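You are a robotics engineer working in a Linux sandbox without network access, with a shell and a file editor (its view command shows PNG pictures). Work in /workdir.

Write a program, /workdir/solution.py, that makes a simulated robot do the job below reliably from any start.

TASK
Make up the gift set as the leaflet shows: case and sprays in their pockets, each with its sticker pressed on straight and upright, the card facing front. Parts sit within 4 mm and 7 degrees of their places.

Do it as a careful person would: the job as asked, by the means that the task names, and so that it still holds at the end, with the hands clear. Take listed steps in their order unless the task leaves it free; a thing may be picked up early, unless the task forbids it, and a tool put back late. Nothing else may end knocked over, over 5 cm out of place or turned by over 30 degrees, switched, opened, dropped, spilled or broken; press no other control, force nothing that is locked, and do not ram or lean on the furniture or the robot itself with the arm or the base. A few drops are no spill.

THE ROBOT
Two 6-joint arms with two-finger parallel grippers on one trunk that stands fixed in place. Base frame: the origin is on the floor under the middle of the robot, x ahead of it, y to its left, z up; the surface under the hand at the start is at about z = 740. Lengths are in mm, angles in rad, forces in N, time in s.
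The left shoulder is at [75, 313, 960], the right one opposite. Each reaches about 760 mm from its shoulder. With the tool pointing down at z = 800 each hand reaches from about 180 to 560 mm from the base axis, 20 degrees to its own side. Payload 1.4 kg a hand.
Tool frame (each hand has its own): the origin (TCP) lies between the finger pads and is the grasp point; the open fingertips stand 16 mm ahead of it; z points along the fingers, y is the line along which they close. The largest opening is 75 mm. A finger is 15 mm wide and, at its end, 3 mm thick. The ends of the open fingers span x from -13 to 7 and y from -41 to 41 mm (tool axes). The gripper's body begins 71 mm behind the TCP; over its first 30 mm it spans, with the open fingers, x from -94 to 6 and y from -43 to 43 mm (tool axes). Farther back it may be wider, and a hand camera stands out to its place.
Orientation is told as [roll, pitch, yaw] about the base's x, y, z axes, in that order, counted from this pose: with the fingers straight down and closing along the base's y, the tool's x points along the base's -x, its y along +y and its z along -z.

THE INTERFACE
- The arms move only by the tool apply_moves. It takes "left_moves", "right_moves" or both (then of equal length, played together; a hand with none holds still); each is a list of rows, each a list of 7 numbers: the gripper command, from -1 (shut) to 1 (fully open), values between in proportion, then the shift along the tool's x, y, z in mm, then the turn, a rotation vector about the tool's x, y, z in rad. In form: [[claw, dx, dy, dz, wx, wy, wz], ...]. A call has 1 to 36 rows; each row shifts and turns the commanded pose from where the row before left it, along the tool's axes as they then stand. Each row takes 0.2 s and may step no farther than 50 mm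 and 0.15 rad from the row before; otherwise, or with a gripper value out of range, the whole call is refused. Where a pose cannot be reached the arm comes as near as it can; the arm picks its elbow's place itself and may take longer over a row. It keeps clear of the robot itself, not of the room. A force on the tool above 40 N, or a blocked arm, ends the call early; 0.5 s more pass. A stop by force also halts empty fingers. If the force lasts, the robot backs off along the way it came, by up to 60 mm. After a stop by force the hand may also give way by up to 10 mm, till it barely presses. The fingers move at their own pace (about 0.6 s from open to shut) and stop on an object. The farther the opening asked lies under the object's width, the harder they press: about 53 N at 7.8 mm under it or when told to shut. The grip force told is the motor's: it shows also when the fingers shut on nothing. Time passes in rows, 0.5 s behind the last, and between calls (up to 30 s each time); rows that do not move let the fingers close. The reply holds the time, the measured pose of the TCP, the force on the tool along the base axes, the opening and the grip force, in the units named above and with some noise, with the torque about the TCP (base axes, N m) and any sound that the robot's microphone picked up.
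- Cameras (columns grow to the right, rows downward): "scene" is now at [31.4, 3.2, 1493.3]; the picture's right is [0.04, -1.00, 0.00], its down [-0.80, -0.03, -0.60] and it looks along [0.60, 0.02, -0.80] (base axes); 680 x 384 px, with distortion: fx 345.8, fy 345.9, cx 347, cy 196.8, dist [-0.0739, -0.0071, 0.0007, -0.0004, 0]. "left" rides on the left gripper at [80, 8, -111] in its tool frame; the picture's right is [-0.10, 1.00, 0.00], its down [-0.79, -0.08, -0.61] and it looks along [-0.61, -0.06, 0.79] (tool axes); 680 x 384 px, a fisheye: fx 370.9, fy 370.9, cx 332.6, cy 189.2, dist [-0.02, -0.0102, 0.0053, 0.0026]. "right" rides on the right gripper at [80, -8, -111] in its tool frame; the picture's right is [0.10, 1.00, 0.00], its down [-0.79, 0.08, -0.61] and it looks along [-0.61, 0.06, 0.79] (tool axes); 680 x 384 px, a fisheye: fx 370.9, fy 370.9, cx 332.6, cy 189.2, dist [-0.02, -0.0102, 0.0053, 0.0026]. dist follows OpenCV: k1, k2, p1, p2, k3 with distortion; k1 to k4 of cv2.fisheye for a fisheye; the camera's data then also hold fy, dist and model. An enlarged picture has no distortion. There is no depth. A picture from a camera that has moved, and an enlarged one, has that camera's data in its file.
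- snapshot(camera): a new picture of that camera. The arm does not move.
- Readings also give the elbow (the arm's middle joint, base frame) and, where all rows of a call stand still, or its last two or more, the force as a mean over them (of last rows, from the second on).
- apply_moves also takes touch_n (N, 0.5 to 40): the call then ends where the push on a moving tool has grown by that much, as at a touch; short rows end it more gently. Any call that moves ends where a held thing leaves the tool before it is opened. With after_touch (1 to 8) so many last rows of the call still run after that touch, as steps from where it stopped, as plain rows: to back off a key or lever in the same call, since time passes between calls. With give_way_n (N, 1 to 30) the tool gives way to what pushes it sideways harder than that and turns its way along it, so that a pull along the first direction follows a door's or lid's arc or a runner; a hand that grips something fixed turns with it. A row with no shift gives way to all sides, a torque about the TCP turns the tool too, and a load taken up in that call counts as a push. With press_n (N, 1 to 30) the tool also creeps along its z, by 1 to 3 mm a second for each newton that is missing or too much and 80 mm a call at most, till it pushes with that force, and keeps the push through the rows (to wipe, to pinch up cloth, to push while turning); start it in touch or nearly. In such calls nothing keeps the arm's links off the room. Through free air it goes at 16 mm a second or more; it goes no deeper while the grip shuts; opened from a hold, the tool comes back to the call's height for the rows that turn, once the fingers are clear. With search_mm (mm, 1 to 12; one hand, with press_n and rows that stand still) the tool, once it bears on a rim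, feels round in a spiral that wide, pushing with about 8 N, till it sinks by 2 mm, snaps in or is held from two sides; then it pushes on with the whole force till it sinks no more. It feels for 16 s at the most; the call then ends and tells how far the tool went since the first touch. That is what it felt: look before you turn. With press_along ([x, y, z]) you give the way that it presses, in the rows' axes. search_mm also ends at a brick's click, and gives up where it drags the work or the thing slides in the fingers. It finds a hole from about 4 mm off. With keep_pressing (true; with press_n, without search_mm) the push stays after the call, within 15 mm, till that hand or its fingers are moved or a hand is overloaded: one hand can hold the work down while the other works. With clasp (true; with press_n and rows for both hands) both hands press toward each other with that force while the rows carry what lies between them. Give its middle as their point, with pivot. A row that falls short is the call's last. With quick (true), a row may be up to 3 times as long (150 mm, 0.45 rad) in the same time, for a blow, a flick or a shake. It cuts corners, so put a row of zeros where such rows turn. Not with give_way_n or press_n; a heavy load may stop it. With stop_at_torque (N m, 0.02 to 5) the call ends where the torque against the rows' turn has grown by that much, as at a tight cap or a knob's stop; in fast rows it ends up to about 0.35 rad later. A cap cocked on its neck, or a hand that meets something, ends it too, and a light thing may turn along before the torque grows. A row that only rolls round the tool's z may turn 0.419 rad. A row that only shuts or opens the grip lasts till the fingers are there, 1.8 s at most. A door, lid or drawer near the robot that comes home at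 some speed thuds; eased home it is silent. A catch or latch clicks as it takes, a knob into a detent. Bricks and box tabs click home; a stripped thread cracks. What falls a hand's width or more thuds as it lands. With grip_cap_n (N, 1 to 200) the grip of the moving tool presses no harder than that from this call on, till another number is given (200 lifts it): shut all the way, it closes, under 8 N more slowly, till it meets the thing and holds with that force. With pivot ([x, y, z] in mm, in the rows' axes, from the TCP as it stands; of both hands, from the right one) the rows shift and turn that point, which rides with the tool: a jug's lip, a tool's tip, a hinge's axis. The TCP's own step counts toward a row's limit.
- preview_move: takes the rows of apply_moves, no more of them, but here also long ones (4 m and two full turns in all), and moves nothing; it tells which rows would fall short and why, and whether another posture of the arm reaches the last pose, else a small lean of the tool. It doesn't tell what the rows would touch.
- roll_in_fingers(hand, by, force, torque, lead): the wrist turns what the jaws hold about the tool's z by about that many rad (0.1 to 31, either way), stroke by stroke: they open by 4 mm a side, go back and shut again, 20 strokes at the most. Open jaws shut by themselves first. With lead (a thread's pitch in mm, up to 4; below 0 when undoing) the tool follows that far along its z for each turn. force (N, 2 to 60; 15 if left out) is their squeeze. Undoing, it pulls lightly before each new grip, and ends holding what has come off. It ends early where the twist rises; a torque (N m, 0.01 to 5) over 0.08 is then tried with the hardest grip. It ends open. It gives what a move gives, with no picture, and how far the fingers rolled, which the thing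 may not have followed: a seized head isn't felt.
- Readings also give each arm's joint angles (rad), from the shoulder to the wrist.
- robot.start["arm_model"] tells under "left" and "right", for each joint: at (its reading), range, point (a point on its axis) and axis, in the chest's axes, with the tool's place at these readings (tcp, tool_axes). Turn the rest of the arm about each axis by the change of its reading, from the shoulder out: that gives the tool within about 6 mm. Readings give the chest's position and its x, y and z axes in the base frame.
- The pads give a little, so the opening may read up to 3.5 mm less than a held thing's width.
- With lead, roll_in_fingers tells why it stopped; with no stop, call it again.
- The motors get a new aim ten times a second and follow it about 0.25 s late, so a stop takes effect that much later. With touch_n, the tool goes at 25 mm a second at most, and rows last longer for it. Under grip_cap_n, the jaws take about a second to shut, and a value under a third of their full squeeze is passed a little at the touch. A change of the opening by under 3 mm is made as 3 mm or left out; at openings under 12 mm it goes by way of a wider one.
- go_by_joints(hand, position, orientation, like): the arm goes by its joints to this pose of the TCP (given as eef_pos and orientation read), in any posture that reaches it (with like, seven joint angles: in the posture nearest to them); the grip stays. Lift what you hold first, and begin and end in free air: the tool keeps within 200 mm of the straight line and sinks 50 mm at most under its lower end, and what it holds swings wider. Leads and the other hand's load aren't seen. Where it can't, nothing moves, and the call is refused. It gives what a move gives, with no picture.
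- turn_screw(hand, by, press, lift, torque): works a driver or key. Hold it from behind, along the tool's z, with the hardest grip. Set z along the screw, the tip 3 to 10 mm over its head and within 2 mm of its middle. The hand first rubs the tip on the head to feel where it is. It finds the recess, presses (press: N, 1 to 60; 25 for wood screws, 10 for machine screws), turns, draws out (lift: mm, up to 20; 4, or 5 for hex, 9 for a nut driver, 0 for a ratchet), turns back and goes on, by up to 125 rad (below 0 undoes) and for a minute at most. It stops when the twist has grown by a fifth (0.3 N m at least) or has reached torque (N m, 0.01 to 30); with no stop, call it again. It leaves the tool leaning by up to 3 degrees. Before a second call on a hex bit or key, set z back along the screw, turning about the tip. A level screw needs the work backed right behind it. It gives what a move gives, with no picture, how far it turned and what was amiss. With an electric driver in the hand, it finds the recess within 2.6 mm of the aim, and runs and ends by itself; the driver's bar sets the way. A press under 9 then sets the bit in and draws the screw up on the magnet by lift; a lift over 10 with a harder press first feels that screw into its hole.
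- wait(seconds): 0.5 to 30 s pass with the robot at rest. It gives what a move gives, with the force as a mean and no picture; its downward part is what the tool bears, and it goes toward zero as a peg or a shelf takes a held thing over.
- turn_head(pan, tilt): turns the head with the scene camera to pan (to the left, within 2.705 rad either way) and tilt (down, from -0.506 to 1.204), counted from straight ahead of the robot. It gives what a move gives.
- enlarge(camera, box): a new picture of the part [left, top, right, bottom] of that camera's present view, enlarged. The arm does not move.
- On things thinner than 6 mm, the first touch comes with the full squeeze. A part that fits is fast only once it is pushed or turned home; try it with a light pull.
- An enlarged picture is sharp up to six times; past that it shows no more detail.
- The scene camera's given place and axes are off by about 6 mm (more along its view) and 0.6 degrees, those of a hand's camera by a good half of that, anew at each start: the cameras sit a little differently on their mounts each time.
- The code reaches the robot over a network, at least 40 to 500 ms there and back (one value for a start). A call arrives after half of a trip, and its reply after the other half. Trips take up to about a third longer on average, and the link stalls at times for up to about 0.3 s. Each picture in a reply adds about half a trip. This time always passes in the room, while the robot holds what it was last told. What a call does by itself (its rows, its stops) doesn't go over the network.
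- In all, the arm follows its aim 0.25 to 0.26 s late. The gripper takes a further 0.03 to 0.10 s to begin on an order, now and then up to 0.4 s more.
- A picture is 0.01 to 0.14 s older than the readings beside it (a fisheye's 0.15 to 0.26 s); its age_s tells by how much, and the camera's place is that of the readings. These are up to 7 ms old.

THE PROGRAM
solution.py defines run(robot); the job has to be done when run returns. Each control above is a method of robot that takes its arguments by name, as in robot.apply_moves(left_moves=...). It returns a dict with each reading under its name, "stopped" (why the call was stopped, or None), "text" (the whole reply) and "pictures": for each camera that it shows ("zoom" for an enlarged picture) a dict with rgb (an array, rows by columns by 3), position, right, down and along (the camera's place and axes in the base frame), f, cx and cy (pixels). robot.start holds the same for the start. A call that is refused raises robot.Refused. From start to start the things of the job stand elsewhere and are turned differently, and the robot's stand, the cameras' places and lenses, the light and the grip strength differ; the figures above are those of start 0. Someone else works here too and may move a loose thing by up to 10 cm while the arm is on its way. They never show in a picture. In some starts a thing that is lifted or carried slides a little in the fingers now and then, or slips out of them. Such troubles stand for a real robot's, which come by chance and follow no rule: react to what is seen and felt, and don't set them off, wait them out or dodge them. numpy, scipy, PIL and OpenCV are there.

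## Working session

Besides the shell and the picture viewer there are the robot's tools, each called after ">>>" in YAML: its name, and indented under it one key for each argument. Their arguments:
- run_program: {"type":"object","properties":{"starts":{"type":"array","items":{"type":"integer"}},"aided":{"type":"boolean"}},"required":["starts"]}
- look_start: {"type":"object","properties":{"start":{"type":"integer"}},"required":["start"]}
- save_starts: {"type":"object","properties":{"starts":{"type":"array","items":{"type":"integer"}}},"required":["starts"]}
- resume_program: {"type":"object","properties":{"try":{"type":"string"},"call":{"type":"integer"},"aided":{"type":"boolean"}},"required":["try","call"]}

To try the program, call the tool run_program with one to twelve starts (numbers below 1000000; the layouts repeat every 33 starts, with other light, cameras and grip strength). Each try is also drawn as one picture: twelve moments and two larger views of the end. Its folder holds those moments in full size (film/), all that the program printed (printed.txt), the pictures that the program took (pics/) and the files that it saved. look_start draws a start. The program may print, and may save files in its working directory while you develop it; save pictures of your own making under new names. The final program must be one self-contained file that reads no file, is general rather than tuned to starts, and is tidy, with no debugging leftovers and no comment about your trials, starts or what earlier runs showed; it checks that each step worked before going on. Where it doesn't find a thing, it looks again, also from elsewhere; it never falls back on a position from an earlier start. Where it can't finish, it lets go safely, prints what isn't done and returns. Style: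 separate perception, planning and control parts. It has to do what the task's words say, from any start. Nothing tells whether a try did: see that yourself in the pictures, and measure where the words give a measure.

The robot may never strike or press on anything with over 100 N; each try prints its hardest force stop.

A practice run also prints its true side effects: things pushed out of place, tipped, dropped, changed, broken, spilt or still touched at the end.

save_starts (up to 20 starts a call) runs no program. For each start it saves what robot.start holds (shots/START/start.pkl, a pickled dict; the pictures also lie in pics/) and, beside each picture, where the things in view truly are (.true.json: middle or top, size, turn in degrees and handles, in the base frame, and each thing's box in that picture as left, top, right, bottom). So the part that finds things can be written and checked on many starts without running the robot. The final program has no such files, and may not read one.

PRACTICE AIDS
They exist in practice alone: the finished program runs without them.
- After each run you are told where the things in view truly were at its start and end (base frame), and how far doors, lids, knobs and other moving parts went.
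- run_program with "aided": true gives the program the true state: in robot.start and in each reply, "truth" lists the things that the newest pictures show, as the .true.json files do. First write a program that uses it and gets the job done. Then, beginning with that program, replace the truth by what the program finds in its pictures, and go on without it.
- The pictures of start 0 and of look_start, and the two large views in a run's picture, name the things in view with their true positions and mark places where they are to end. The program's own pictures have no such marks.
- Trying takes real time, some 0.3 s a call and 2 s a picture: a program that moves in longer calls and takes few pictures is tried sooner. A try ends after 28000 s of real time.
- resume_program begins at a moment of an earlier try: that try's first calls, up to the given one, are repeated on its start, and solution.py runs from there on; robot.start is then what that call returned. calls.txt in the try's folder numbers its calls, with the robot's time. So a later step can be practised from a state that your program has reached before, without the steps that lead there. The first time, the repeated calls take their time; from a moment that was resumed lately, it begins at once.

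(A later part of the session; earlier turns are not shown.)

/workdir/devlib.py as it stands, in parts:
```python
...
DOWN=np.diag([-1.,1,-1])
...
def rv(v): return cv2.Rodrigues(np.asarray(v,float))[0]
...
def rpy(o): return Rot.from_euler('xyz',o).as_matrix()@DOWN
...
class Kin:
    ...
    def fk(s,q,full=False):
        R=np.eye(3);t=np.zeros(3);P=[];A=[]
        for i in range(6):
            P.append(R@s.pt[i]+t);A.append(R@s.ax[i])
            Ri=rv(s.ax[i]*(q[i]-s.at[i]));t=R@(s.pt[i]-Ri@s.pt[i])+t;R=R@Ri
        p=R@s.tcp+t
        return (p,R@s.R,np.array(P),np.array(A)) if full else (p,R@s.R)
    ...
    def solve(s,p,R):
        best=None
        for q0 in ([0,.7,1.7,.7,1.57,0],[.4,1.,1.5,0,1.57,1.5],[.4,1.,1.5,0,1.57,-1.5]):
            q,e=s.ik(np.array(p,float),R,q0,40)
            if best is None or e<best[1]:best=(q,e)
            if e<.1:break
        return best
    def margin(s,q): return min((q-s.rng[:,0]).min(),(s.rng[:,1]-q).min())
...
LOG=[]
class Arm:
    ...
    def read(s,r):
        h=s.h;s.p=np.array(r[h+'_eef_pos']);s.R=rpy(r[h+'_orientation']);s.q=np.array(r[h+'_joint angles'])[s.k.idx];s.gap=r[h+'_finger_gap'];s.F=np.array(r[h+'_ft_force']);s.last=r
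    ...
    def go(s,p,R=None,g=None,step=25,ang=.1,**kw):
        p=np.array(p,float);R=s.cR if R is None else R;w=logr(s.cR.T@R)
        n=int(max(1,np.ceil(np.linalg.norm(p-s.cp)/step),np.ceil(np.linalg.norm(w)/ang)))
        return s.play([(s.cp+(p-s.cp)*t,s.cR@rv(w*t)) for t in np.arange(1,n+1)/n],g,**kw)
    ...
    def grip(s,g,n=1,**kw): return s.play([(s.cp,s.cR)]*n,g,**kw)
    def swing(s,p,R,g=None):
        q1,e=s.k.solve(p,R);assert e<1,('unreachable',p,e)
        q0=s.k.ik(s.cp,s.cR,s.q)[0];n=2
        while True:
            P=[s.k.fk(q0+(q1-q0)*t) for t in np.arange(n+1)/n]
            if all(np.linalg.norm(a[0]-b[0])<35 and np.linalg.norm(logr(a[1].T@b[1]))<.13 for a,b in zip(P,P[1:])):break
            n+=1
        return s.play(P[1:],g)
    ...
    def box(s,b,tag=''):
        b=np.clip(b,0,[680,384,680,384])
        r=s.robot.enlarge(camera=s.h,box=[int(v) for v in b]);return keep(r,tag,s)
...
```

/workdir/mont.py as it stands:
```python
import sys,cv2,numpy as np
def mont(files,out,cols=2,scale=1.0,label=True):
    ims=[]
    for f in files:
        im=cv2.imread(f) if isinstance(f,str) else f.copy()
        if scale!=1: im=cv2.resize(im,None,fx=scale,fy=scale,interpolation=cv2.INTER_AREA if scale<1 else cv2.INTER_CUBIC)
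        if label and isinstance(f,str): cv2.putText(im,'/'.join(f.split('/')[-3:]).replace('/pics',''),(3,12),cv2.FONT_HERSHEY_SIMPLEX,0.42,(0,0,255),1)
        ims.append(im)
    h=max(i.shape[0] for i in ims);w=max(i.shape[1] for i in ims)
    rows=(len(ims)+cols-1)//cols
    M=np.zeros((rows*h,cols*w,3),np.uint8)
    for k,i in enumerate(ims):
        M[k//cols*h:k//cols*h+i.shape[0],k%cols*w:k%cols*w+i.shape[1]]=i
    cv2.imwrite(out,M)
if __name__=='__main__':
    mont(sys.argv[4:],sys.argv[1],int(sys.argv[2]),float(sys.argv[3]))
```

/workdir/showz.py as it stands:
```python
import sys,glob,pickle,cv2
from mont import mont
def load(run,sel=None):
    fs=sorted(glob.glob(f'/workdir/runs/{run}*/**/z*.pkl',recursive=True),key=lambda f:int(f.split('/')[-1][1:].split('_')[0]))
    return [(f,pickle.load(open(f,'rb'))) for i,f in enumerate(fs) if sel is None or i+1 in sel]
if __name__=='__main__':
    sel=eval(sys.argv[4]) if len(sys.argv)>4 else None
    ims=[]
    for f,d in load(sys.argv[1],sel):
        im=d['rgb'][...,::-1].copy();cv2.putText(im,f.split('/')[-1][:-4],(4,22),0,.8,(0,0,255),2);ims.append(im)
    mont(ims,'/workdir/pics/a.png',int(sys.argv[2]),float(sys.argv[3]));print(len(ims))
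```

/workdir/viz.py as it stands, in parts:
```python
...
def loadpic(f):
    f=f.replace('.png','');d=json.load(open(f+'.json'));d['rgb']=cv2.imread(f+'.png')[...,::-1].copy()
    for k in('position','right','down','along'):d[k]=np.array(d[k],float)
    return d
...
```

View /workdir/pics/a.png

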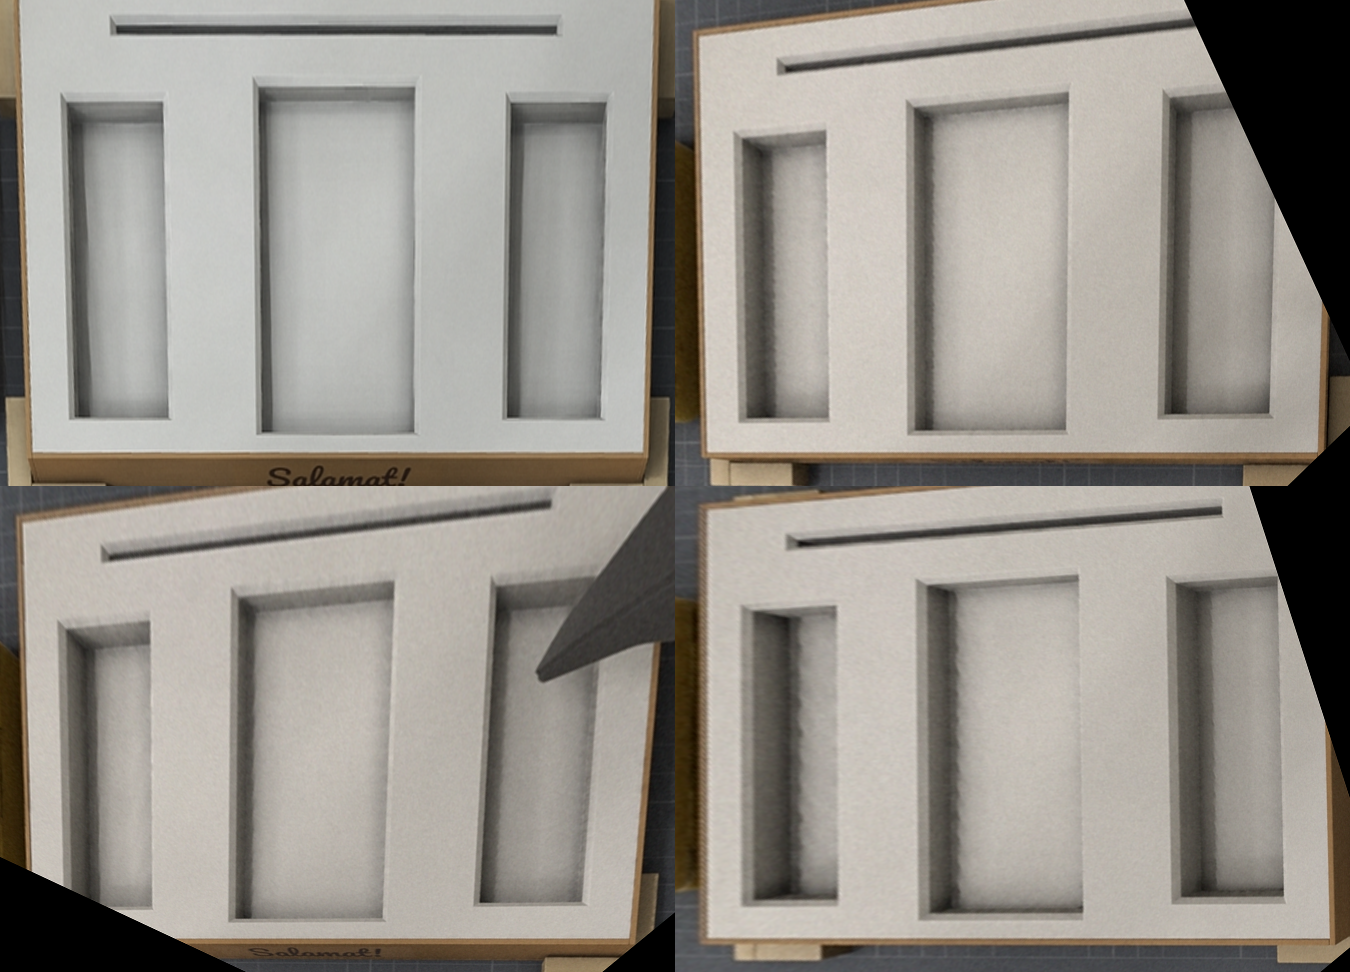

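```bash
mkdir -p /workdir/src; cd /workdir; cat > src/10_geometry.py <<'E'
# ---------------------------------------------------------------------------
# Geometry: poses are 4 x 4 matrices, twists are (shift in mm, turn in rad)
# ---------------------------------------------------------------------------

X, Y, Z = np.eye(3)
TOOL_DOWN = np.diag([-1.0, 1.0, -1.0])
norm = np.linalg.norm
rad = np.radians


def unit(vector):
    vector = np.asarray(vector, float)
    return vector / norm(vector)


def rotation(vector):
    return cv2.Rodrigues(np.asarray(vector, float))[0]


def rotation_vector(matrix):
    return Rotation.from_matrix(matrix).as_rotvec()


def make_pose(position=(0, 0, 0), axes=np.eye(3)):
    pose = np.eye(4)
    pose[:3, :3], pose[:3, 3] = axes, position
    return pose


def flat_pose(position, yaw):
    return make_pose(position, rotation(Z * yaw))


def axes_from(z, y):
    """Axes with the given z and a y as near as possible to the given one."""
    z = unit(z)
    y = unit(y - z * np.dot(y, z))
    return np.column_stack([np.cross(y, z), y, z])


def inverse(pose):
    return make_pose(-pose[:3, :3].T @ pose[:3, 3], pose[:3, :3].T)


def transform(pose, points):
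    return np.asarray(points, float) @ pose[:3, :3].T + pose[:3, 3]


def shifted(pose, shift):
    return make_pose(pose[:3, 3] + shift, pose[:3, :3])


def displaced(pose, twist):
    """The pose shifted, and turned about its own origin, in base axes."""
    return make_pose(pose[:3, 3] + twist[:3], rotation(twist[3:]) @ pose[:3, :3])


def difference(pose, reference):
    """The twist that takes the reference to the pose."""
    turn = rotation_vector(pose[:3, :3] @ reference[:3, :3].T)
    return np.concatenate([pose[:3, 3] - reference[:3, 3], turn])


def turn_about(axis, centre, point):
    """The twist at a point that a turn about an axis through a centre makes."""
    return np.concatenate([np.cross(axis, point - centre), axis])


def yaw_of(pose):
    return np.arctan2(pose[1, 0], pose[0, 0])


def wrapped(angle):
    return (angle + np.pi) % (2 * np.pi) - np.pi


def ramp(value, low, high):
    return np.clip((value - low) / (high - low), 0.0, 1.0)


def rounded_rectangle(length, width, radius=0.0):
    """Outline points (x along the length, y along the width)."""
    arc = np.linspace(0, np.pi / 2, 6) if radius else np.array([np.pi / 4])
    points = []
    for quarter, signs in enumerate([(1, 1), (-1, 1), (-1, -1), (1, -1)]):
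        angles = arc + quarter * np.pi / 2
        corner = np.array(signs) * [length / 2 - radius, width / 2 - radius]
        points.append(corner + radius * np.column_stack([np.cos(angles), np.sin(angles)]))
    return np.vstack(points)


def at_height(outline, z):
    return np.column_stack([outline, np.full(len(outline), float(z))])


E
cat > src/30_fit.py <<'E'
# ---------------------------------------------------------------------------
# Perception: pictures, and fitting a known outline to them
# ---------------------------------------------------------------------------

class View:
    """An enlarged (undistorted) picture with the pose of its camera."""

    def __init__(self, picture, pose):
        self.rgb = cv2.GaussianBlur(np.asarray(picture["rgb"], np.float32), (0, 0), 0.7)
        self.f = float(picture["f"])
        self.centre = np.array([picture["cx"], picture["cy"]], float)
        self.pose = pose
        self.hidden = []

    @property
    def eye(self):
        return self.pose[:3, 3]

    def project(self, points):
        local = (np.asarray(points, float) - self.eye) @ self.pose[:3, :3]
        return local[..., :2] / np.maximum(local[..., 2:], 1.0) * self.f + self.centre

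    def on_level(self, pixels, z):
        """Where the rays through these pixels meet the height z."""
        flat = (np.asarray(pixels, float) - self.centre) / self.f
        rays = np.concatenate([flat, np.ones_like(flat[..., :1])], -1) @ self.pose[:3, :3].T
        return self.eye + rays * (z - self.eye[2]) / rays[..., 2:]

    def colours(self, pixels):
        pixels = np.asarray(pixels, np.float32)
        grid = pixels if pixels.ndim == 3 else pixels[None]
        found = cv2.remap(self.rgb, grid, None, cv2.INTER_LINEAR, borderMode=cv2.BORDER_REPLICATE)
        return found.reshape(pixels.shape[:-1] + (3,))

    def shows(self, pixels, margin=2):
        """Which pixels lie in the picture and outside all that is known to be in the way."""
        size = np.array(self.rgb.shape[1::-1])
        seen = np.all((pixels >= margin) & (pixels < size - margin), -1)
        for outline in self.hidden:
            seen &= ~within(outline, pixels, 2.0)
        return seen

    def hide(self, points):
        """Marks the convex body with these corners as being in the way."""
        pixels = self.project(points)
        self.hidden.append(pixels[hull_order(pixels)])


def hull_order(pixels):
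    return cv2.convexHull(pixels.astype(np.float32), returnPoints=False).ravel()


def outward_normals(polygon):
    along = np.roll(polygon, -1, 0) - polygon
    return np.column_stack([along[:, 1], -along[:, 0]]) / (norm(along, axis=1)[:, None] + 1e-9)


def within(polygon, pixels, margin=0.0):
    normals = outward_normals(polygon)
    return np.all(pixels @ normals.T - np.sum(polygon * normals, 1) < margin, -1)


Piece = namedtuple("Piece", "corners test solid", defaults=(False,))
Piece.__doc__ = """A convex part of a thing, with a test of the colours on both sides of its outline.
A solid piece hides the outlines of the other pieces."""

Fit = namedtuple("Fit", "pose support seen covariance")
Fit.__doc__ = """A fitted pose, the share of the seen outline that lies on edges, and the share seen."""


def outline_samples(view, pieces, pose, spacing):
    """Points on each piece's outline as seen from the view, with their normals in the picture."""
    shapes = []
    for piece in pieces:
        corners = transform(pose, piece.corners)
        pixels = view.project(corners)
        order = hull_order(pixels)
        shapes.append((corners[order], pixels[order]))
    samples = []
    for index, (corners, polygon) in enumerate(shapes):
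        sides = np.roll(corners, -1, 0) - corners
        lengths = norm(sides, axis=1) + 1e-9
        ends = np.cumsum(lengths)
        places = np.arange(spacing / 2, ends[-1], spacing)
        side = np.searchsorted(ends, places)
        points = corners[side] + sides[side] * (1 - (ends[side] - places) / lengths[side])[:, None]
        pixels = view.project(points)
        free = np.ones(len(points), bool)
        for other, piece in enumerate(pieces):
            if piece.solid and other != index:
                free &= ~within(shapes[other][1], pixels, 1.0)
        samples.append((points[free], outward_normals(polygon)[side][free]))
    return samples


def edge_candidates(view, pixels, normals, reach, test, count=4):
    """For each pixel the best edges along its normal: their offsets and strengths."""
    steps = np.arange(-reach - 2, reach + 3, dtype=float)
    lines = pixels[:, None] + steps[None, :, None] * normals[:, None]
    colours = view.colours(lines)
    slope = norm(colours[:, 2:] - colours[:, :-2], axis=2)
    before, here, after = slope[:, :-2], slope[:, 1:-1], slope[:, 2:]
    contrast = here / (colours[:, 2:-2].sum(2) + 60.0)
    strength = contrast ** 2 / (contrast ** 2 + 0.02 ** 2) * test(colours[:, :-4], colours[:, 4:])
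    strength *= (here >= before) & (here > after) & view.shows(lines[:, 2:-2])
    offsets = steps[2:-2] + 0.5 * (before - after) / np.minimum(before - 2 * here + after, -1e-6)
    best = np.argsort(-strength, axis=1)[:, :count]
    return np.take_along_axis(offsets, best, 1).clip(-2 * reach, 2 * reach), np.take_along_axis(strength, best, 1)


def pixel_jacobian(view, points, normals, origin):
    """How far each point moves along its normal, in pixels, for a twist about the origin."""
    axes = view.pose[:3, :3]
    local = (points - view.eye) @ axes
    depth = np.maximum(local[:, 2:], 1.0)
    pull = np.column_stack([normals, -np.sum(normals * local[:, :2] / depth, 1)]) * view.f / depth @ axes.T
    return np.hstack([pull, np.cross(points - origin, pull)])


def match_edges(jacobian, offsets, strengths, state, starts, widths):
    """Slides an outline onto edge candidates from several starts, and keeps the best result.

    `state` is the present deviation from the expected pose in standard deviations;
    the starts and the result are steps from there."""
    steps = starts.copy()
    weight = min(1.0, 60.0 / len(offsets))
    for width in widths:
        misses = offsets[None] - (steps @ jacobian.T)[:, :, None]
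        likeness = strengths[None] * np.exp(-0.5 * (misses / width) ** 2)
        shares = likeness / (likeness.sum(2, keepdims=True) + 0.15)
        scale = weight / (0.6 * width) ** 2
        information = np.einsum("hn,ni,nj->hij", shares.sum(2) * scale, jacobian, jacobian, optimize=True)
        information += np.eye(len(state))
        pull = ((shares * offsets[None]).sum(2) * scale) @ jacobian - state
        steps = np.linalg.solve(information, pull[..., None])[..., 0]
    misses = offsets[None] - (steps @ jacobian.T)[:, :, None]
    hits = (strengths[None] * np.exp(-0.5 * (misses / widths[-1]) ** 2)).max(2)
    best = np.argmax(2.0 * weight * hits.sum(1) - 0.5 * ((steps + state) ** 2).sum(1))
    return steps[best], hits[best], information[best]


def fit_outline(views, pieces, pose, freedom, spacing=2.0):
    """Fits a thing's pose to pictures. The rows of `freedom` are the twists, one
    standard deviation each, by which it may differ from the expected pose."""
    freedom = np.asarray(freedom, float)
    expected, state = pose, np.zeros(len(freedom))
    random = np.random.default_rng(0)
    for stage, (limit, tries) in enumerate([(150, 48), (14, 12), (5, 1), (4, 1)]):
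        found, total = [], 0
        for view in views:
            for piece, (points, normals) in zip(pieces, outline_samples(view, pieces, pose, spacing)):
                seen = view.shows(view.project(points))
                total += len(points)
                if seen.any():
                    points, normals = points[seen], normals[seen]
                    moves = pixel_jacobian(view, points, normals, pose[:3, 3]) @ freedom.T
                    found.append((view, piece, points, normals, moves))
        if sum(len(entry[2]) for entry in found) < 12:
            return Fit(expected, 0.0, 0.0, freedom.T @ freedom)
        jacobian = np.vstack([entry[4] for entry in found])
        spread = np.percentile(norm(jacobian, axis=1), 80)
        reach = int(np.clip(3 * spread, 4, limit))
        candidates = [edge_candidates(view, view.project(points), normals, reach, piece.test, 6 if reach > 20 else 3)
                      for view, piece, points, normals, _ in found]
        offsets, strengths = (np.vstack(part) for part in zip(*candidates))
        starts = random.normal(size=(tries, len(state))) * min(1.2, reach / (2.5 * spread))
        starts[0] = 0
        widths = np.geomspace(max(reach / 5, 1.2), 1.0 if stage else max(1.2, reach / 30), 8)
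        step, hits, information = match_edges(jacobian, offsets, strengths, state, starts, widths)
        state = state + step
        pose = displaced(expected, state @ freedom)
    covariance = freedom.T @ np.linalg.solve(information, freedom)
    return Fit(pose, float(np.mean(hits > 0.25)), len(hits) / total, covariance)


E
cat > src/00_head.py <<'E'
"""Makes up the gift set: case and sprays into their pockets, stickers on, card into its slot."""

from collections import namedtuple

import cv2
import numpy as np
from scipy.spatial.transform import Rotation

E
cat > t1.py <<'E'
for f in ('00_head','10_geometry','30_fit'): exec(open(f'/workdir/src/{f}.py').read())
from showz import load
from mont import mont
import time
np.set_printoptions(precision=2,suppress=True,linewidth=160)
def campose(d): return make_pose(d['position'],Rotation.from_matrix(np.c_[d['right'],d['down'],d['along']]).as_matrix())
def warmth(c): return np.log((c[...,0]+10)/(c[...,2]+10))
def rim(i,o): return ramp(warmth(o)-warmth(i),.08,.25)*ramp(i[...,2]/(o[...,2]+5),1.2,1.5)*ramp(warmth(i),.5,.35)
def camfree(v,o,s,a): return [np.r_[e*s,0,0,0] for e in np.eye(3)]+[turn_about(e*a,v.eye,o) for e in np.eye(3)]
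def ortho(v,pose,xr,yr,z,s):
    A,B=np.meshgrid(np.arange(xr[1],xr[0],-1/s),np.arange(yr[1],yr[0],-1/s),indexing='ij')
    return v.colours(v.project(transform(pose,np.stack([A,B,np.full_like(A,z)],-1))))[...,::-1].astype(np.uint8)
BOX=[Piece(at_height(rounded_rectangle(155,233),0),rim)]
B0=make_pose([500,5,772])
def locate(d,s=10,a=3):
    v=View(d,campose(d));F=fit_outline([v],BOX,B0,camfree(v,B0[:3,3],s,rad(a)))
    v.pose=B0@inverse(F.pose)@v.pose
    return v,F
if __name__=='__main__':
    out=[]
    for f,d in load('004',[1,2,3,4]):
        t=time.time();v,F=locate(d,8,3 if 'hand' in d else .6);e=difference(v.pose,campose(d))
        print(f[-12:],F.support,F.seen,e[:3],np.degrees(e[3:]),time.time()-t)
        out.append(ortho(v,B0,(-90,90),(-125,125),0,2.7))
    mont(out,'pics/a.png',2)
E
python3 t1.py
```

```text
/z01_box.pkl 1.0 1.0 [-9.79  4.28  3.18] [-0.06  0.62  0.52] 0.19395041465759277
z02_boxR.pkl 1.0 0.7938144329896907 [-2.06  1.29  5.39] [-0.85 -0.35  0.18] 0.1017916202545166
z03_boxR.pkl 0.9327485380116959 0.8814432989690721 [-5.03 -2.23 -1.36] [-1.09 -1.17  0.81] 0.1090703010559082
z04_boxR.pkl 0.9787878787878788 0.8505154639175257 [ 1.51 -1.72  5.18] [-1.07 -0.38  0.12] 0.10505270957946777
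```

View /workdir/pics/a.png

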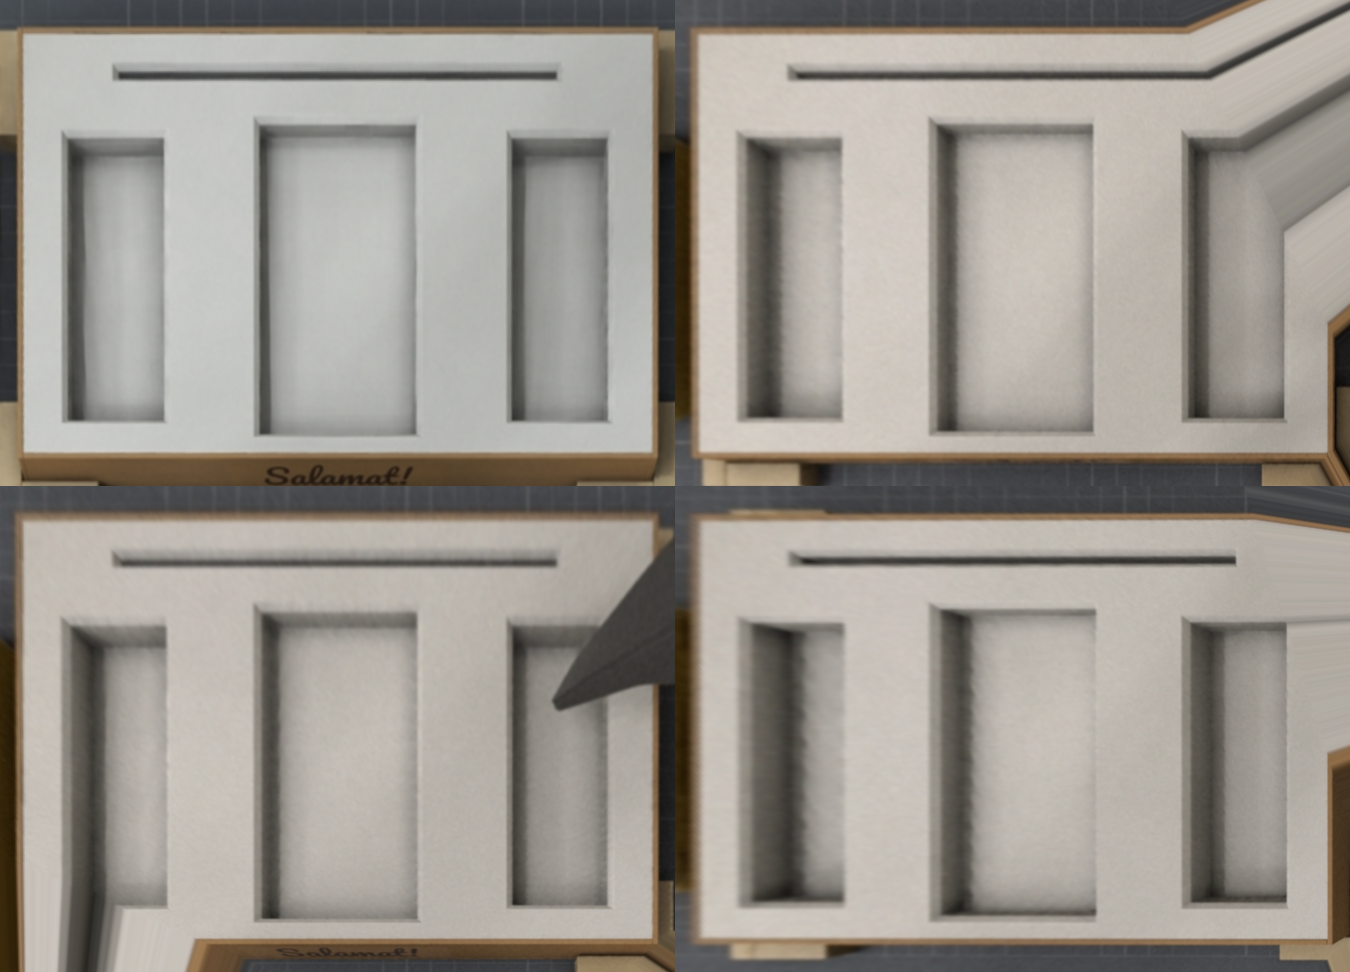

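```bash
cd /workdir; cat > t2.py <<'E'
from t1 import *
from scipy.signal import find_peaks
def edges(v,a,b,w):
    a=np.array(a,float);b=np.array(b,float);L=norm(b-a);t=np.arange(0,L,.1);d=(b-a)/L;n=np.array([-d[1],d[0]])
    Q=a+t[:,None,None]*d+np.linspace(-w,w,31)[None,:,None]*n
    uv=v.project(transform(B0,np.concatenate([Q,0*Q[...,:1]],-1)));c=v.colours(uv).mean(1).mean(1)
    g=np.gradient(cv2.GaussianBlur(c[:,None],(0,0),2).ravel())*10;k,_=find_peaks(abs(g),height=2.5,prominence=2)
    ax=int(abs(d[1])>.5)
    return ' '.join('%.1f(%d)'%((a+t[i]*d)[ax],g[i]) for i in k if v.shows(uv[i]).all())
for f,d in load('004',[1,2,3,4]):
    v,F=locate(d,8,3 if 'hand' in d else .6);print(f[-12:],v.eye-B0[:3,3])
    print(' y:',edges(v,[-25,-122],[-25,122],12))
    print(' x mid:',edges(v,[-82,0],[82,0],10))
    print(' x left:',edges(v,[-82,82],[82,82],5))
    print(' slot y:',edges(v,[63,-100],[63,100],1))
# leaflet
from viz import loadpic
d=loadpic('runs/002_start0/pics/005_zoom.png')
im=cv2.resize(d['rgb'][90:340,170:550,::-1],None,fx=3.5,fy=3.5,interpolation=cv2.INTER_CUBIC);cv2.imwrite('pics/a.png',im)
E
python3 t2.py
```

```text
/z01_box.pkl [-479.79   -0.72  722.78]
 y: -118.6(77) -116.5(64) -102.7(3) -100.0(-49) -96.8(9) -83.6(-2) -69.0(-27) -66.8(-9) -64.3(54) -62.5(44) -31.4(7) -29.0(-39) -27.5(7) 25.3(-50) 29.0(65) 31.2(49) 64.3(-40) 65.9(9) 79.3(-2) 90.3(-7) 94.1(-31) 100.1(55) 102.3(53) 116.5(-81) 117.6(6) 118.7(-72)
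 x mid: -79.5(38) -77.5(64) -71.6(-35) -68.2(5) -65.9(5) 35.1(-9) 39.3(-24) 41.6(4) 44.1(50) 60.6(-89) 63.7(62) 66.9(12) 77.6(-60) 80.1(-40) 81.5(4)
 x left: -79.5(36) -77.5(73) -66.3(-42) -64.4(6) -59.8(7) 28.8(-6) 32.0(-24) 34.2(10) 36.6(6) 39.1(42) 42.1(7) 60.6(-48) 63.6(33) 66.8(12) 77.5(-76) 78.7(4) 80.0(-41) 81.5(5)
 slot y: -83.1(-9) -81.1(-65) -47.5(-2) -39.7(2) 61.0(-3) 81.2(35) 83.6(56)
z02_boxR.pkl [-102.16 -123.81  252.69]
 y: -100.5(-57) -99.2(9) -94.0(3) -85.9(-3) -72.6(-27) -67.1(17) -64.9(42) -62.5(47) -31.3(7) -29.8(-33) -26.0(5) 20.6(-29) 28.1(34) 31.2(37) 63.1(-19) 66.3(3) 85.7(-23) 93.2(5) 98.6(26) 102.2(29) 116.4(-45) 119.1(-49)
 x mid: -79.5(34) -77.5(62) -71.4(-26) -69.8(-27) -68.3(8) 37.9(-9) 40.4(-23) 44.2(37) 60.7(-82) 63.6(62) 66.7(13) 77.5(-62) 80.0(-41)
 x left: -81.6(-34) -79.6(47) -77.4(56) -66.3(-34) -64.7(-41) -62.1(6) -59.6(4) -55.6(4) -47.3(3) -43.6(2) -20.1(-2) -13.2(2) 12.6(2) 19.1(-3) 30.9(-8) 35.8(10) 39.2(38) 41.8(6) 60.5(-39) 63.7(24) 66.6(13) 77.4(-51) 79.9(-36) 81.6(3)
 slot y: -71.0(5) -65.4(3) -60.1(-3) -56.5(2) -53.2(3) -49.1(-3) -42.4(3) -41.0(-2) -39.7(2) -36.3(-5) -34.9(3) -14.6(4) -11.8(-2) -5.3(-3) 5.9(-3) 7.0(3) 10.0(3) 40.7(-2) 55.3(2) 70.6(-3) 74.1(-2) 76.6(-2) 80.2(18) 83.5(40)
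z03_boxR.pkl [-129.83  -67.03  187.84]
 y: -118.7(67) -116.5(57) -102.6(3) -99.9(-37) -98.4(3) -96.4(8) -82.3(-3) -69.9(-22) -64.6(53) -62.5(42) -31.3(7) -29.5(-30) -24.8(5) 21.6(-31) 28.2(38) 31.2(42) 63.2(-23) 66.1(3) 86.1(-28) 90.0(-8) 92.6(8) 98.7(27) 102.3(40) 116.5(-66) 117.7(9) 119.1(-61)
 x mid: -81.1(2) -79.5(52) -77.5(79) -71.5(-32) -70.2(-23) -67.0(5) 37.4(-20) 43.4(26) 60.2(-58) 62.8(38) 66.6(11) 77.4(-35) 80.1(-21)
 x left: -62.2(3) -56.9(4) 26.9(-6) 30.1(-12) 32.7(8) 38.4(25) 60.2(-33) 63.0(15) 66.3(10) 77.3(-35) 80.1(-20)
 slot y: -81.1(-37) -77.7(3) -74.3(3) -71.2(-5) -65.0(5) -61.1(2) -56.9(2) -54.0(-5) -52.7(3) -50.2(-5) -48.5(3) -43.3(4) -42.0(-3) -40.6(3) -38.1(-5) -34.2(3) -32.2(-2) -27.9(3) -25.7(2) -24.5(-4) -17.4(4) -14.8(-2) -13.6(3) -12.1(3) -10.7(-2) -8.2(2) -7.0(-4) -0.5(3) 4.0(5) 6.2(-2) 10.8(-5) 13.3(5) 15.1(-5) 16.4(3) 21.8(4) 23.1(-4) 25.7(3) 30.3(2) 34.2(6) 38.7(-4) 43.6(2) 45.6(-3) 47.5(3) 49.4(-3) 52.3(3) 54.9(-4) 56.1(2) 58.9(-3) 60.8(3) 62.8(-3) 65.6(3) 73.2(-3) 77.0(-4) 79.0(5) 81.2(-5) 83.6(42)
z04_boxR.pkl [ -26.99 -208.12  189.98]
 y: -116.5(88) -102.6(5) -101.4(-36) -99.5(3) -91.1(-3) -78.4(-27) -74.5(-9) -72.7(5) -69.5(4) -65.9(37) -62.5(40) -30.8(-9) -28.7(3) 15.2(-24) 26.6(25) 31.0(25) 62.4(-10) 77.3(-18) 85.9(4) 96.7(15) 101.7(19) 115.9(-30) 119.0(-27)
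 x mid: -79.7(35) -77.4(61) -72.8(2) -71.4(-24) -69.0(-56) -67.2(21) -53.7(2) 39.9(-8) 42.1(-16) 44.6(43) 46.9(5) 48.0(-3) 61.1(-70) 63.9(71) 66.7(12) 77.4(-59) 79.8(-41)
 x left: -79.5(-17) -77.3(50) -66.3(-32) -63.9(-54) -57.1(4) -52.5(3) -46.6(-3) -33.3(2) -12.8(2) -6.4(-2) -2.8(3) 3.9(-3) 33.8(-4) 36.9(31) 39.5(42) 60.5(-25) 64.1(20) 77.3(-44) 81.2(-29)
 slot y: -92.5(-3) -83.9(3) -82.6(-112) -73.9(4) -63.9(-4) -60.4(3) -53.4(-2) -52.2(4) -47.7(-2) -29.9(2) -24.8(3) -5.4(2) 16.9(2) 74.6(-4) 78.4(16) 83.0(29)
```

View /workdir/pics/a.png

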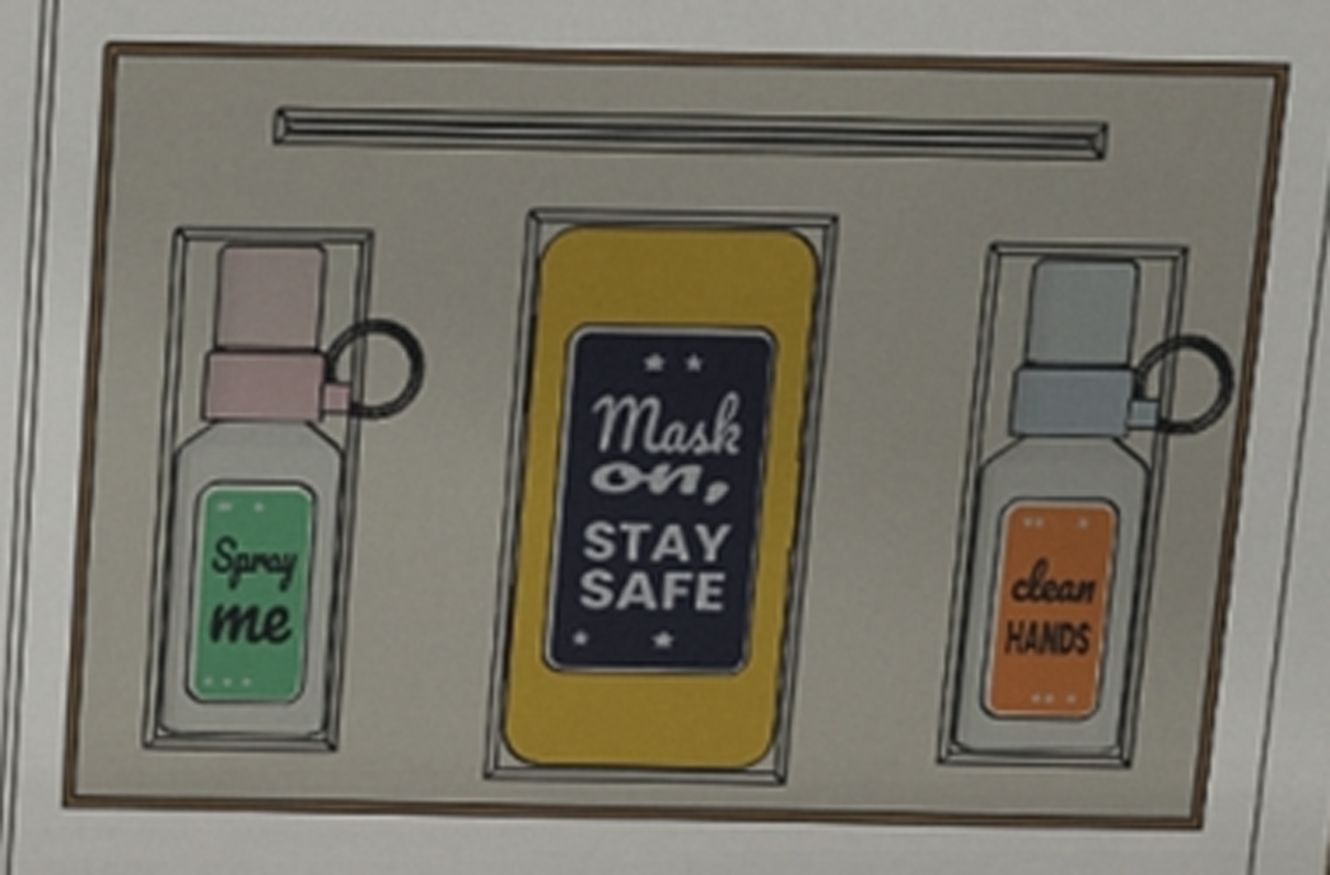

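```bash
cd /workdir; cat > t3.py <<'E'
import cv2,numpy as np
from viz import loadpic
d=loadpic('runs/002_start0/pics/005_zoom.png')
im=cv2.resize(d['rgb'][90:340,170:550,::-1],None,fx=3.5,fy=3.5,interpolation=cv2.INTER_CUBIC)
src=np.float32([[106,44],[1290,64],[1201,828],[63,805]]);s=5.5
dst=np.float32([[-118,-79],[118,-79],[118,79],[-118,79]])*s+[660,450]
o=cv2.warpPerspective(im,cv2.getPerspectiveTransform(src,dst.astype(np.float32)),(1320,900))
o=cv2.convertScaleAbs(o,alpha=1.5)
for x in range(-80,81,10):
    v=int(450-x*s);cv2.line(o,(0,v),(1320,v),(255,0,0),1);cv2.putText(o,str(x),(400,v-2),0,.5,(0,0,255),1)
for y in range(-110,111,10):
    u=int(660-y*s);cv2.line(o,(u,770),(u,900),(255,0,0),1);cv2.putText(o,str(y),(u,895),0,.45,(0,0,255),1)
cv2.imwrite('pics/a.png',o)
E
python3 t3.py
```

```text
(no output)
```

View /workdir/pics/a.png

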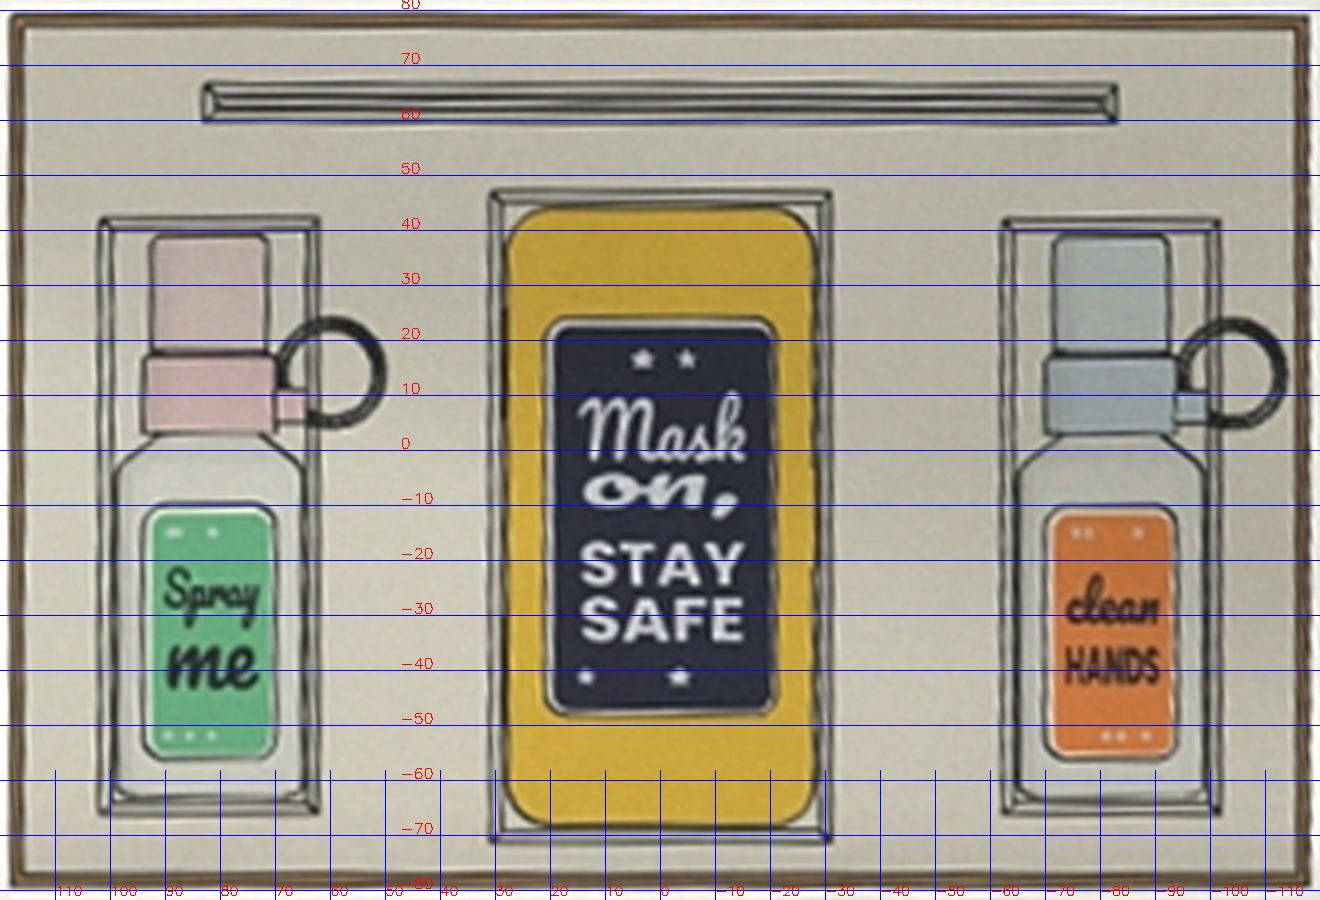

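```bash
cd /workdir
cat > t4.py <<'E'
from t1 import *
def tool_ortho(d,x,s=5):
    v=View(d,campose(d));T=make_pose(d['p'],d['R'])
    A,B=np.meshgrid(np.arange(25,-95,-1/s),np.arange(-65,65,1/s),indexing='ij')
    o=v.colours(v.project(transform(T,np.stack([np.full_like(A,x),B,A],-1))))[...,::-1]
    o=np.ascontiguousarray((255*(o/255)**.5).astype(np.uint8))
    for z in range(20,-95,-10):cv2.line(o,(0,(25-z)*s),(130*s,(25-z)*s),(255,0,0),1);cv2.putText(o,str(z),(0,(25-z)*s),0,.4,(0,0,255),1)
    for y in range(-60,65,10):cv2.line(o,((y+65)*s,0),((y+65)*s,120*s),(255,0,0),1);cv2.putText(o,str(y),((y+65)*s,10),0,.4,(0,0,255),1)
    print(inverse(T)@v.pose,d['f'],d['gap'])
    return o
a=load('004',[6,8]);b=load('005',[9,4])
o=[tool_ortho(d,7) for f,d in a+b[1:]]
# side view of left finger from right camera
d=b[0][1];v=View(d,campose(d));T=make_pose([376.6,80.9,926.5],np.diag([-1.,1,-1]));s=3
A,B=np.meshgrid(np.arange(30,-170,-1/s),np.arange(-120,90,1/s),indexing='ij')
w=v.colours(v.project(transform(T,np.stack([B,np.full_like(A,-22),A],-1))))[...,::-1];w=np.ascontiguousarray((255*(w/255)**.5).astype(np.uint8))
for z in range(20,-170,-20):cv2.line(w,(0,(30-z)*s),(210*s,(30-z)*s),(255,0,0),1);cv2.putText(w,str(z),(0,(30-z)*s),0,.4,(0,0,255),1)
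for y in range(-120,90,20):cv2.line(w,((y+120)*s,0),((y+120)*s,200*s),(255,0,0),1);cv2.putText(w,str(y),((y+120)*s,10),0,.4,(0,0,255),1)
mont(o+[w],'pics/a.png',2)
E
python3 t4.py
```

```text
[[   0.1    -0.79   -0.61   80.1 ]
 [   1.      0.08    0.06   -7.74]
 [  -0.     -0.61    0.79 -111.17]
 [   0.      0.      0.      1.  ]] 569.4 74.9
[[   0.1    -0.79   -0.61   80.26]
 [   1.      0.08    0.06   -8.1 ]
 [  -0.     -0.61    0.79 -111.06]
 [   0.      0.      0.      1.  ]] 569.4 0.0
[[  -0.1    -0.79   -0.61   80.91]
 [   1.     -0.08   -0.06    8.41]
 [   0.     -0.61    0.79 -109.96]
 [   0.      0.      0.      1.  ]] 1188.2 0.0
```

View /workdir/pics/a.png

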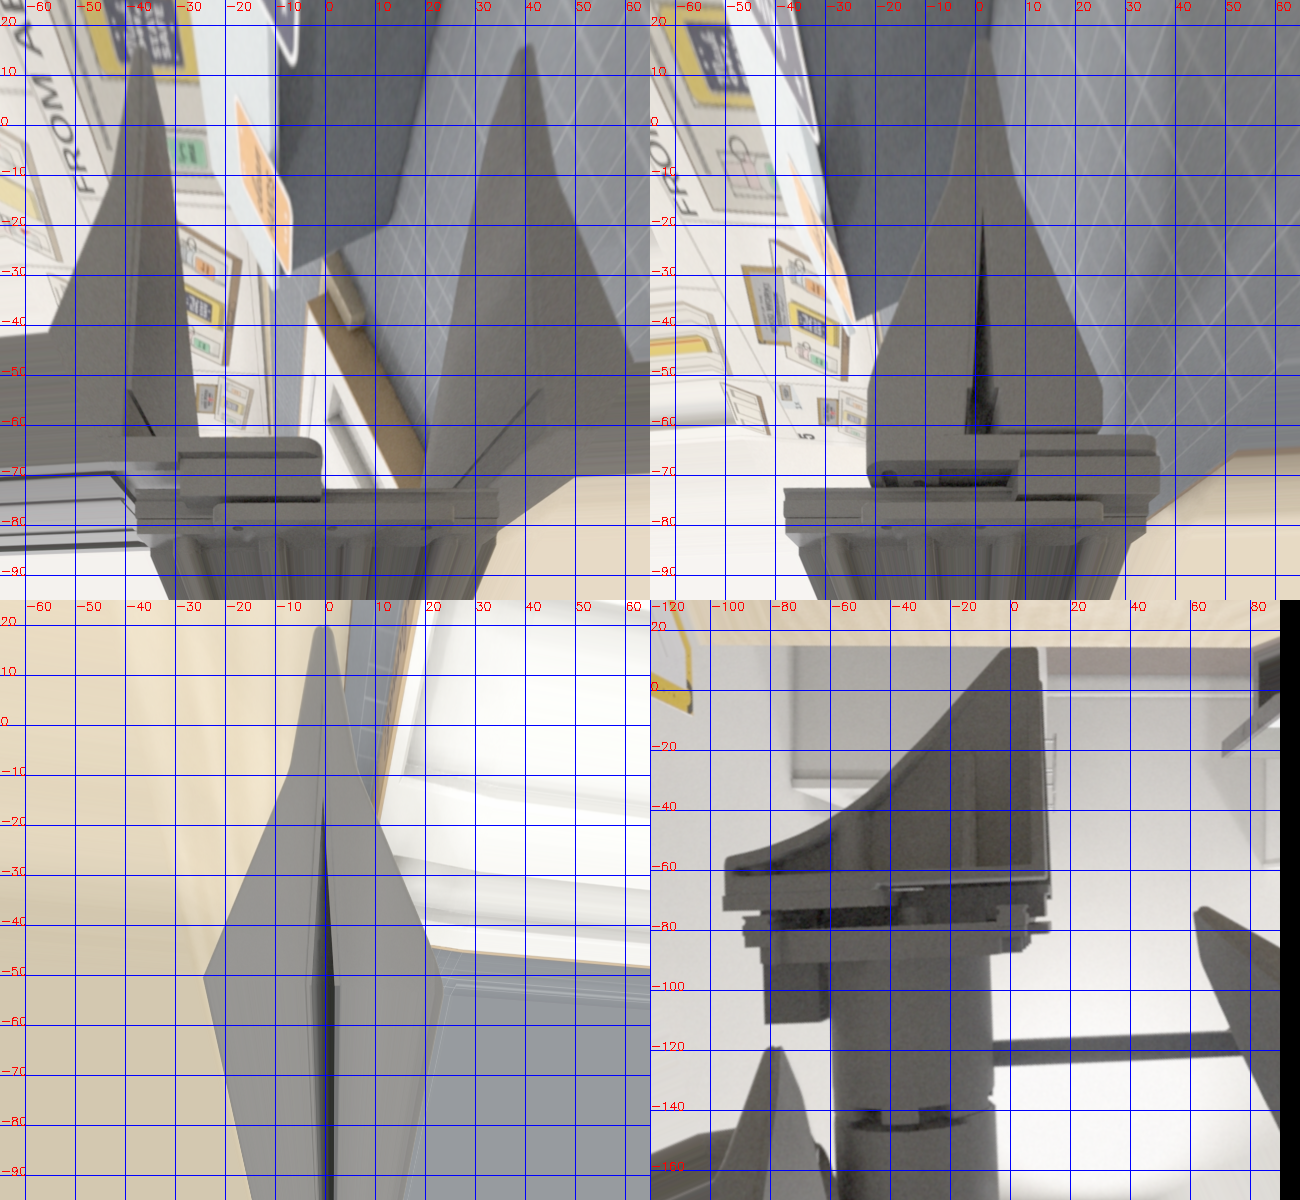

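```bash
cd /workdir
cat > gen_cal.py <<'E'
exec(open('/workdir/devlib.py').read())
class R: start=pickle.load(open('/workdir/shots/0/start.pkl','rb'))
rng=np.random.default_rng(1)
ring=np.array([[500+a*77,5+b*116,772] for a,b in [(1,t) for t in np.linspace(-1,1,7)]+[(-1,t) for t in np.linspace(-1,1,7)]+[(t,1) for t in np.linspace(-1,1,7)]+[(t,-1) for t in np.linspace(-1,1,7)]])
body=np.array([[0,-41,16],[0,41,16],[80,0,-111],[-94,60,-60],[-94,-60,-60],[8,60,-60],[8,-60,-60]])
out={}
for h,sg in (('left',1),('right',-1)):
    A=Arm(R,h);P=[]
    while len(P)<22:
        p=np.array([rng.uniform(330,520),sg*rng.uniform(-110,260),rng.uniform(850,950)])
        th=rad(rng.uniform(0,60));yaw=rad(rng.uniform(-120,120));az=rad(rng.uniform(-50,50))
        Rm=rv([0,0,az])@rv([0,-th,0])@rv([0,0,yaw])@DOWN
        if (p+body@Rm.T)[:,2].min()<835 or (p+body@Rm.T)[:,0].max()>590:continue
        Q=(ring-(p+Rm@A.camp))@(Rm@A.camR);u=Q[:,:2]/Q[:,2:]
        vis=(Q[:,2]>0)&(abs(u)<.85).all(1)&((u[:,1]<-.12)|((abs(u[:,0])<.22)&(u[:,1]<.3)))
        if vis.reshape(4,7).sum(1).min()<3 or vis.mean()<.65:continue
        q,e=A.k.solve(p,Rm)
        if e>.1 or A.k.margin(q)<.12 or q[2]<.5:continue
        P.append((p,Rm,q))
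    order=[];q=A.q
    while P:
        i=int(np.argmin([np.abs(x[2]-q).max() for x in P]));x=P.pop(i)
        pts=np.vstack([(lambda a:a[0]+body@a[1].T)(A.k.fk(q+(x[2]-q)*t)) for t in np.linspace(0,1,12)])
        if pts[:,2].min()<822: print('skip');continue
        q=x[2];order.append((x[0].tolist(),x[1].tolist()))
    out[h]=order;print(h,len(order))
open('calposes.py','w').write('POSES='+repr(out)+'\n')
E
python3 gen_cal.py
cat > exp.py <<'E'
def run(robot):
    A={h:Arm(robot,h) for h in('left','right')}
    for h,sg in (('left',1),('right',-1)):
        a=A[h];a.swing([280,sg*430,980],rpy([0,0,0]));a.box([150,60,520,300],'open');a.grip(-1);a.box([150,60,520,300],'shut');a.grip(1)
        for p,R in POSES[h]:
            a.swing(p,np.array(R));a.box([90,20,580,360],'cal')
        a.go(a.cp+[0,0,40]);a.swing([280,sg*430,980],rpy([0,0,0]))
    pickle.dump(LOG,open('log.pkl','wb'));pickle.dump(robot.start,open('start.pkl','wb'))
E
cat devlib.py calposes.py exp.py > solution.py
```

```text
left 22
right 22
```

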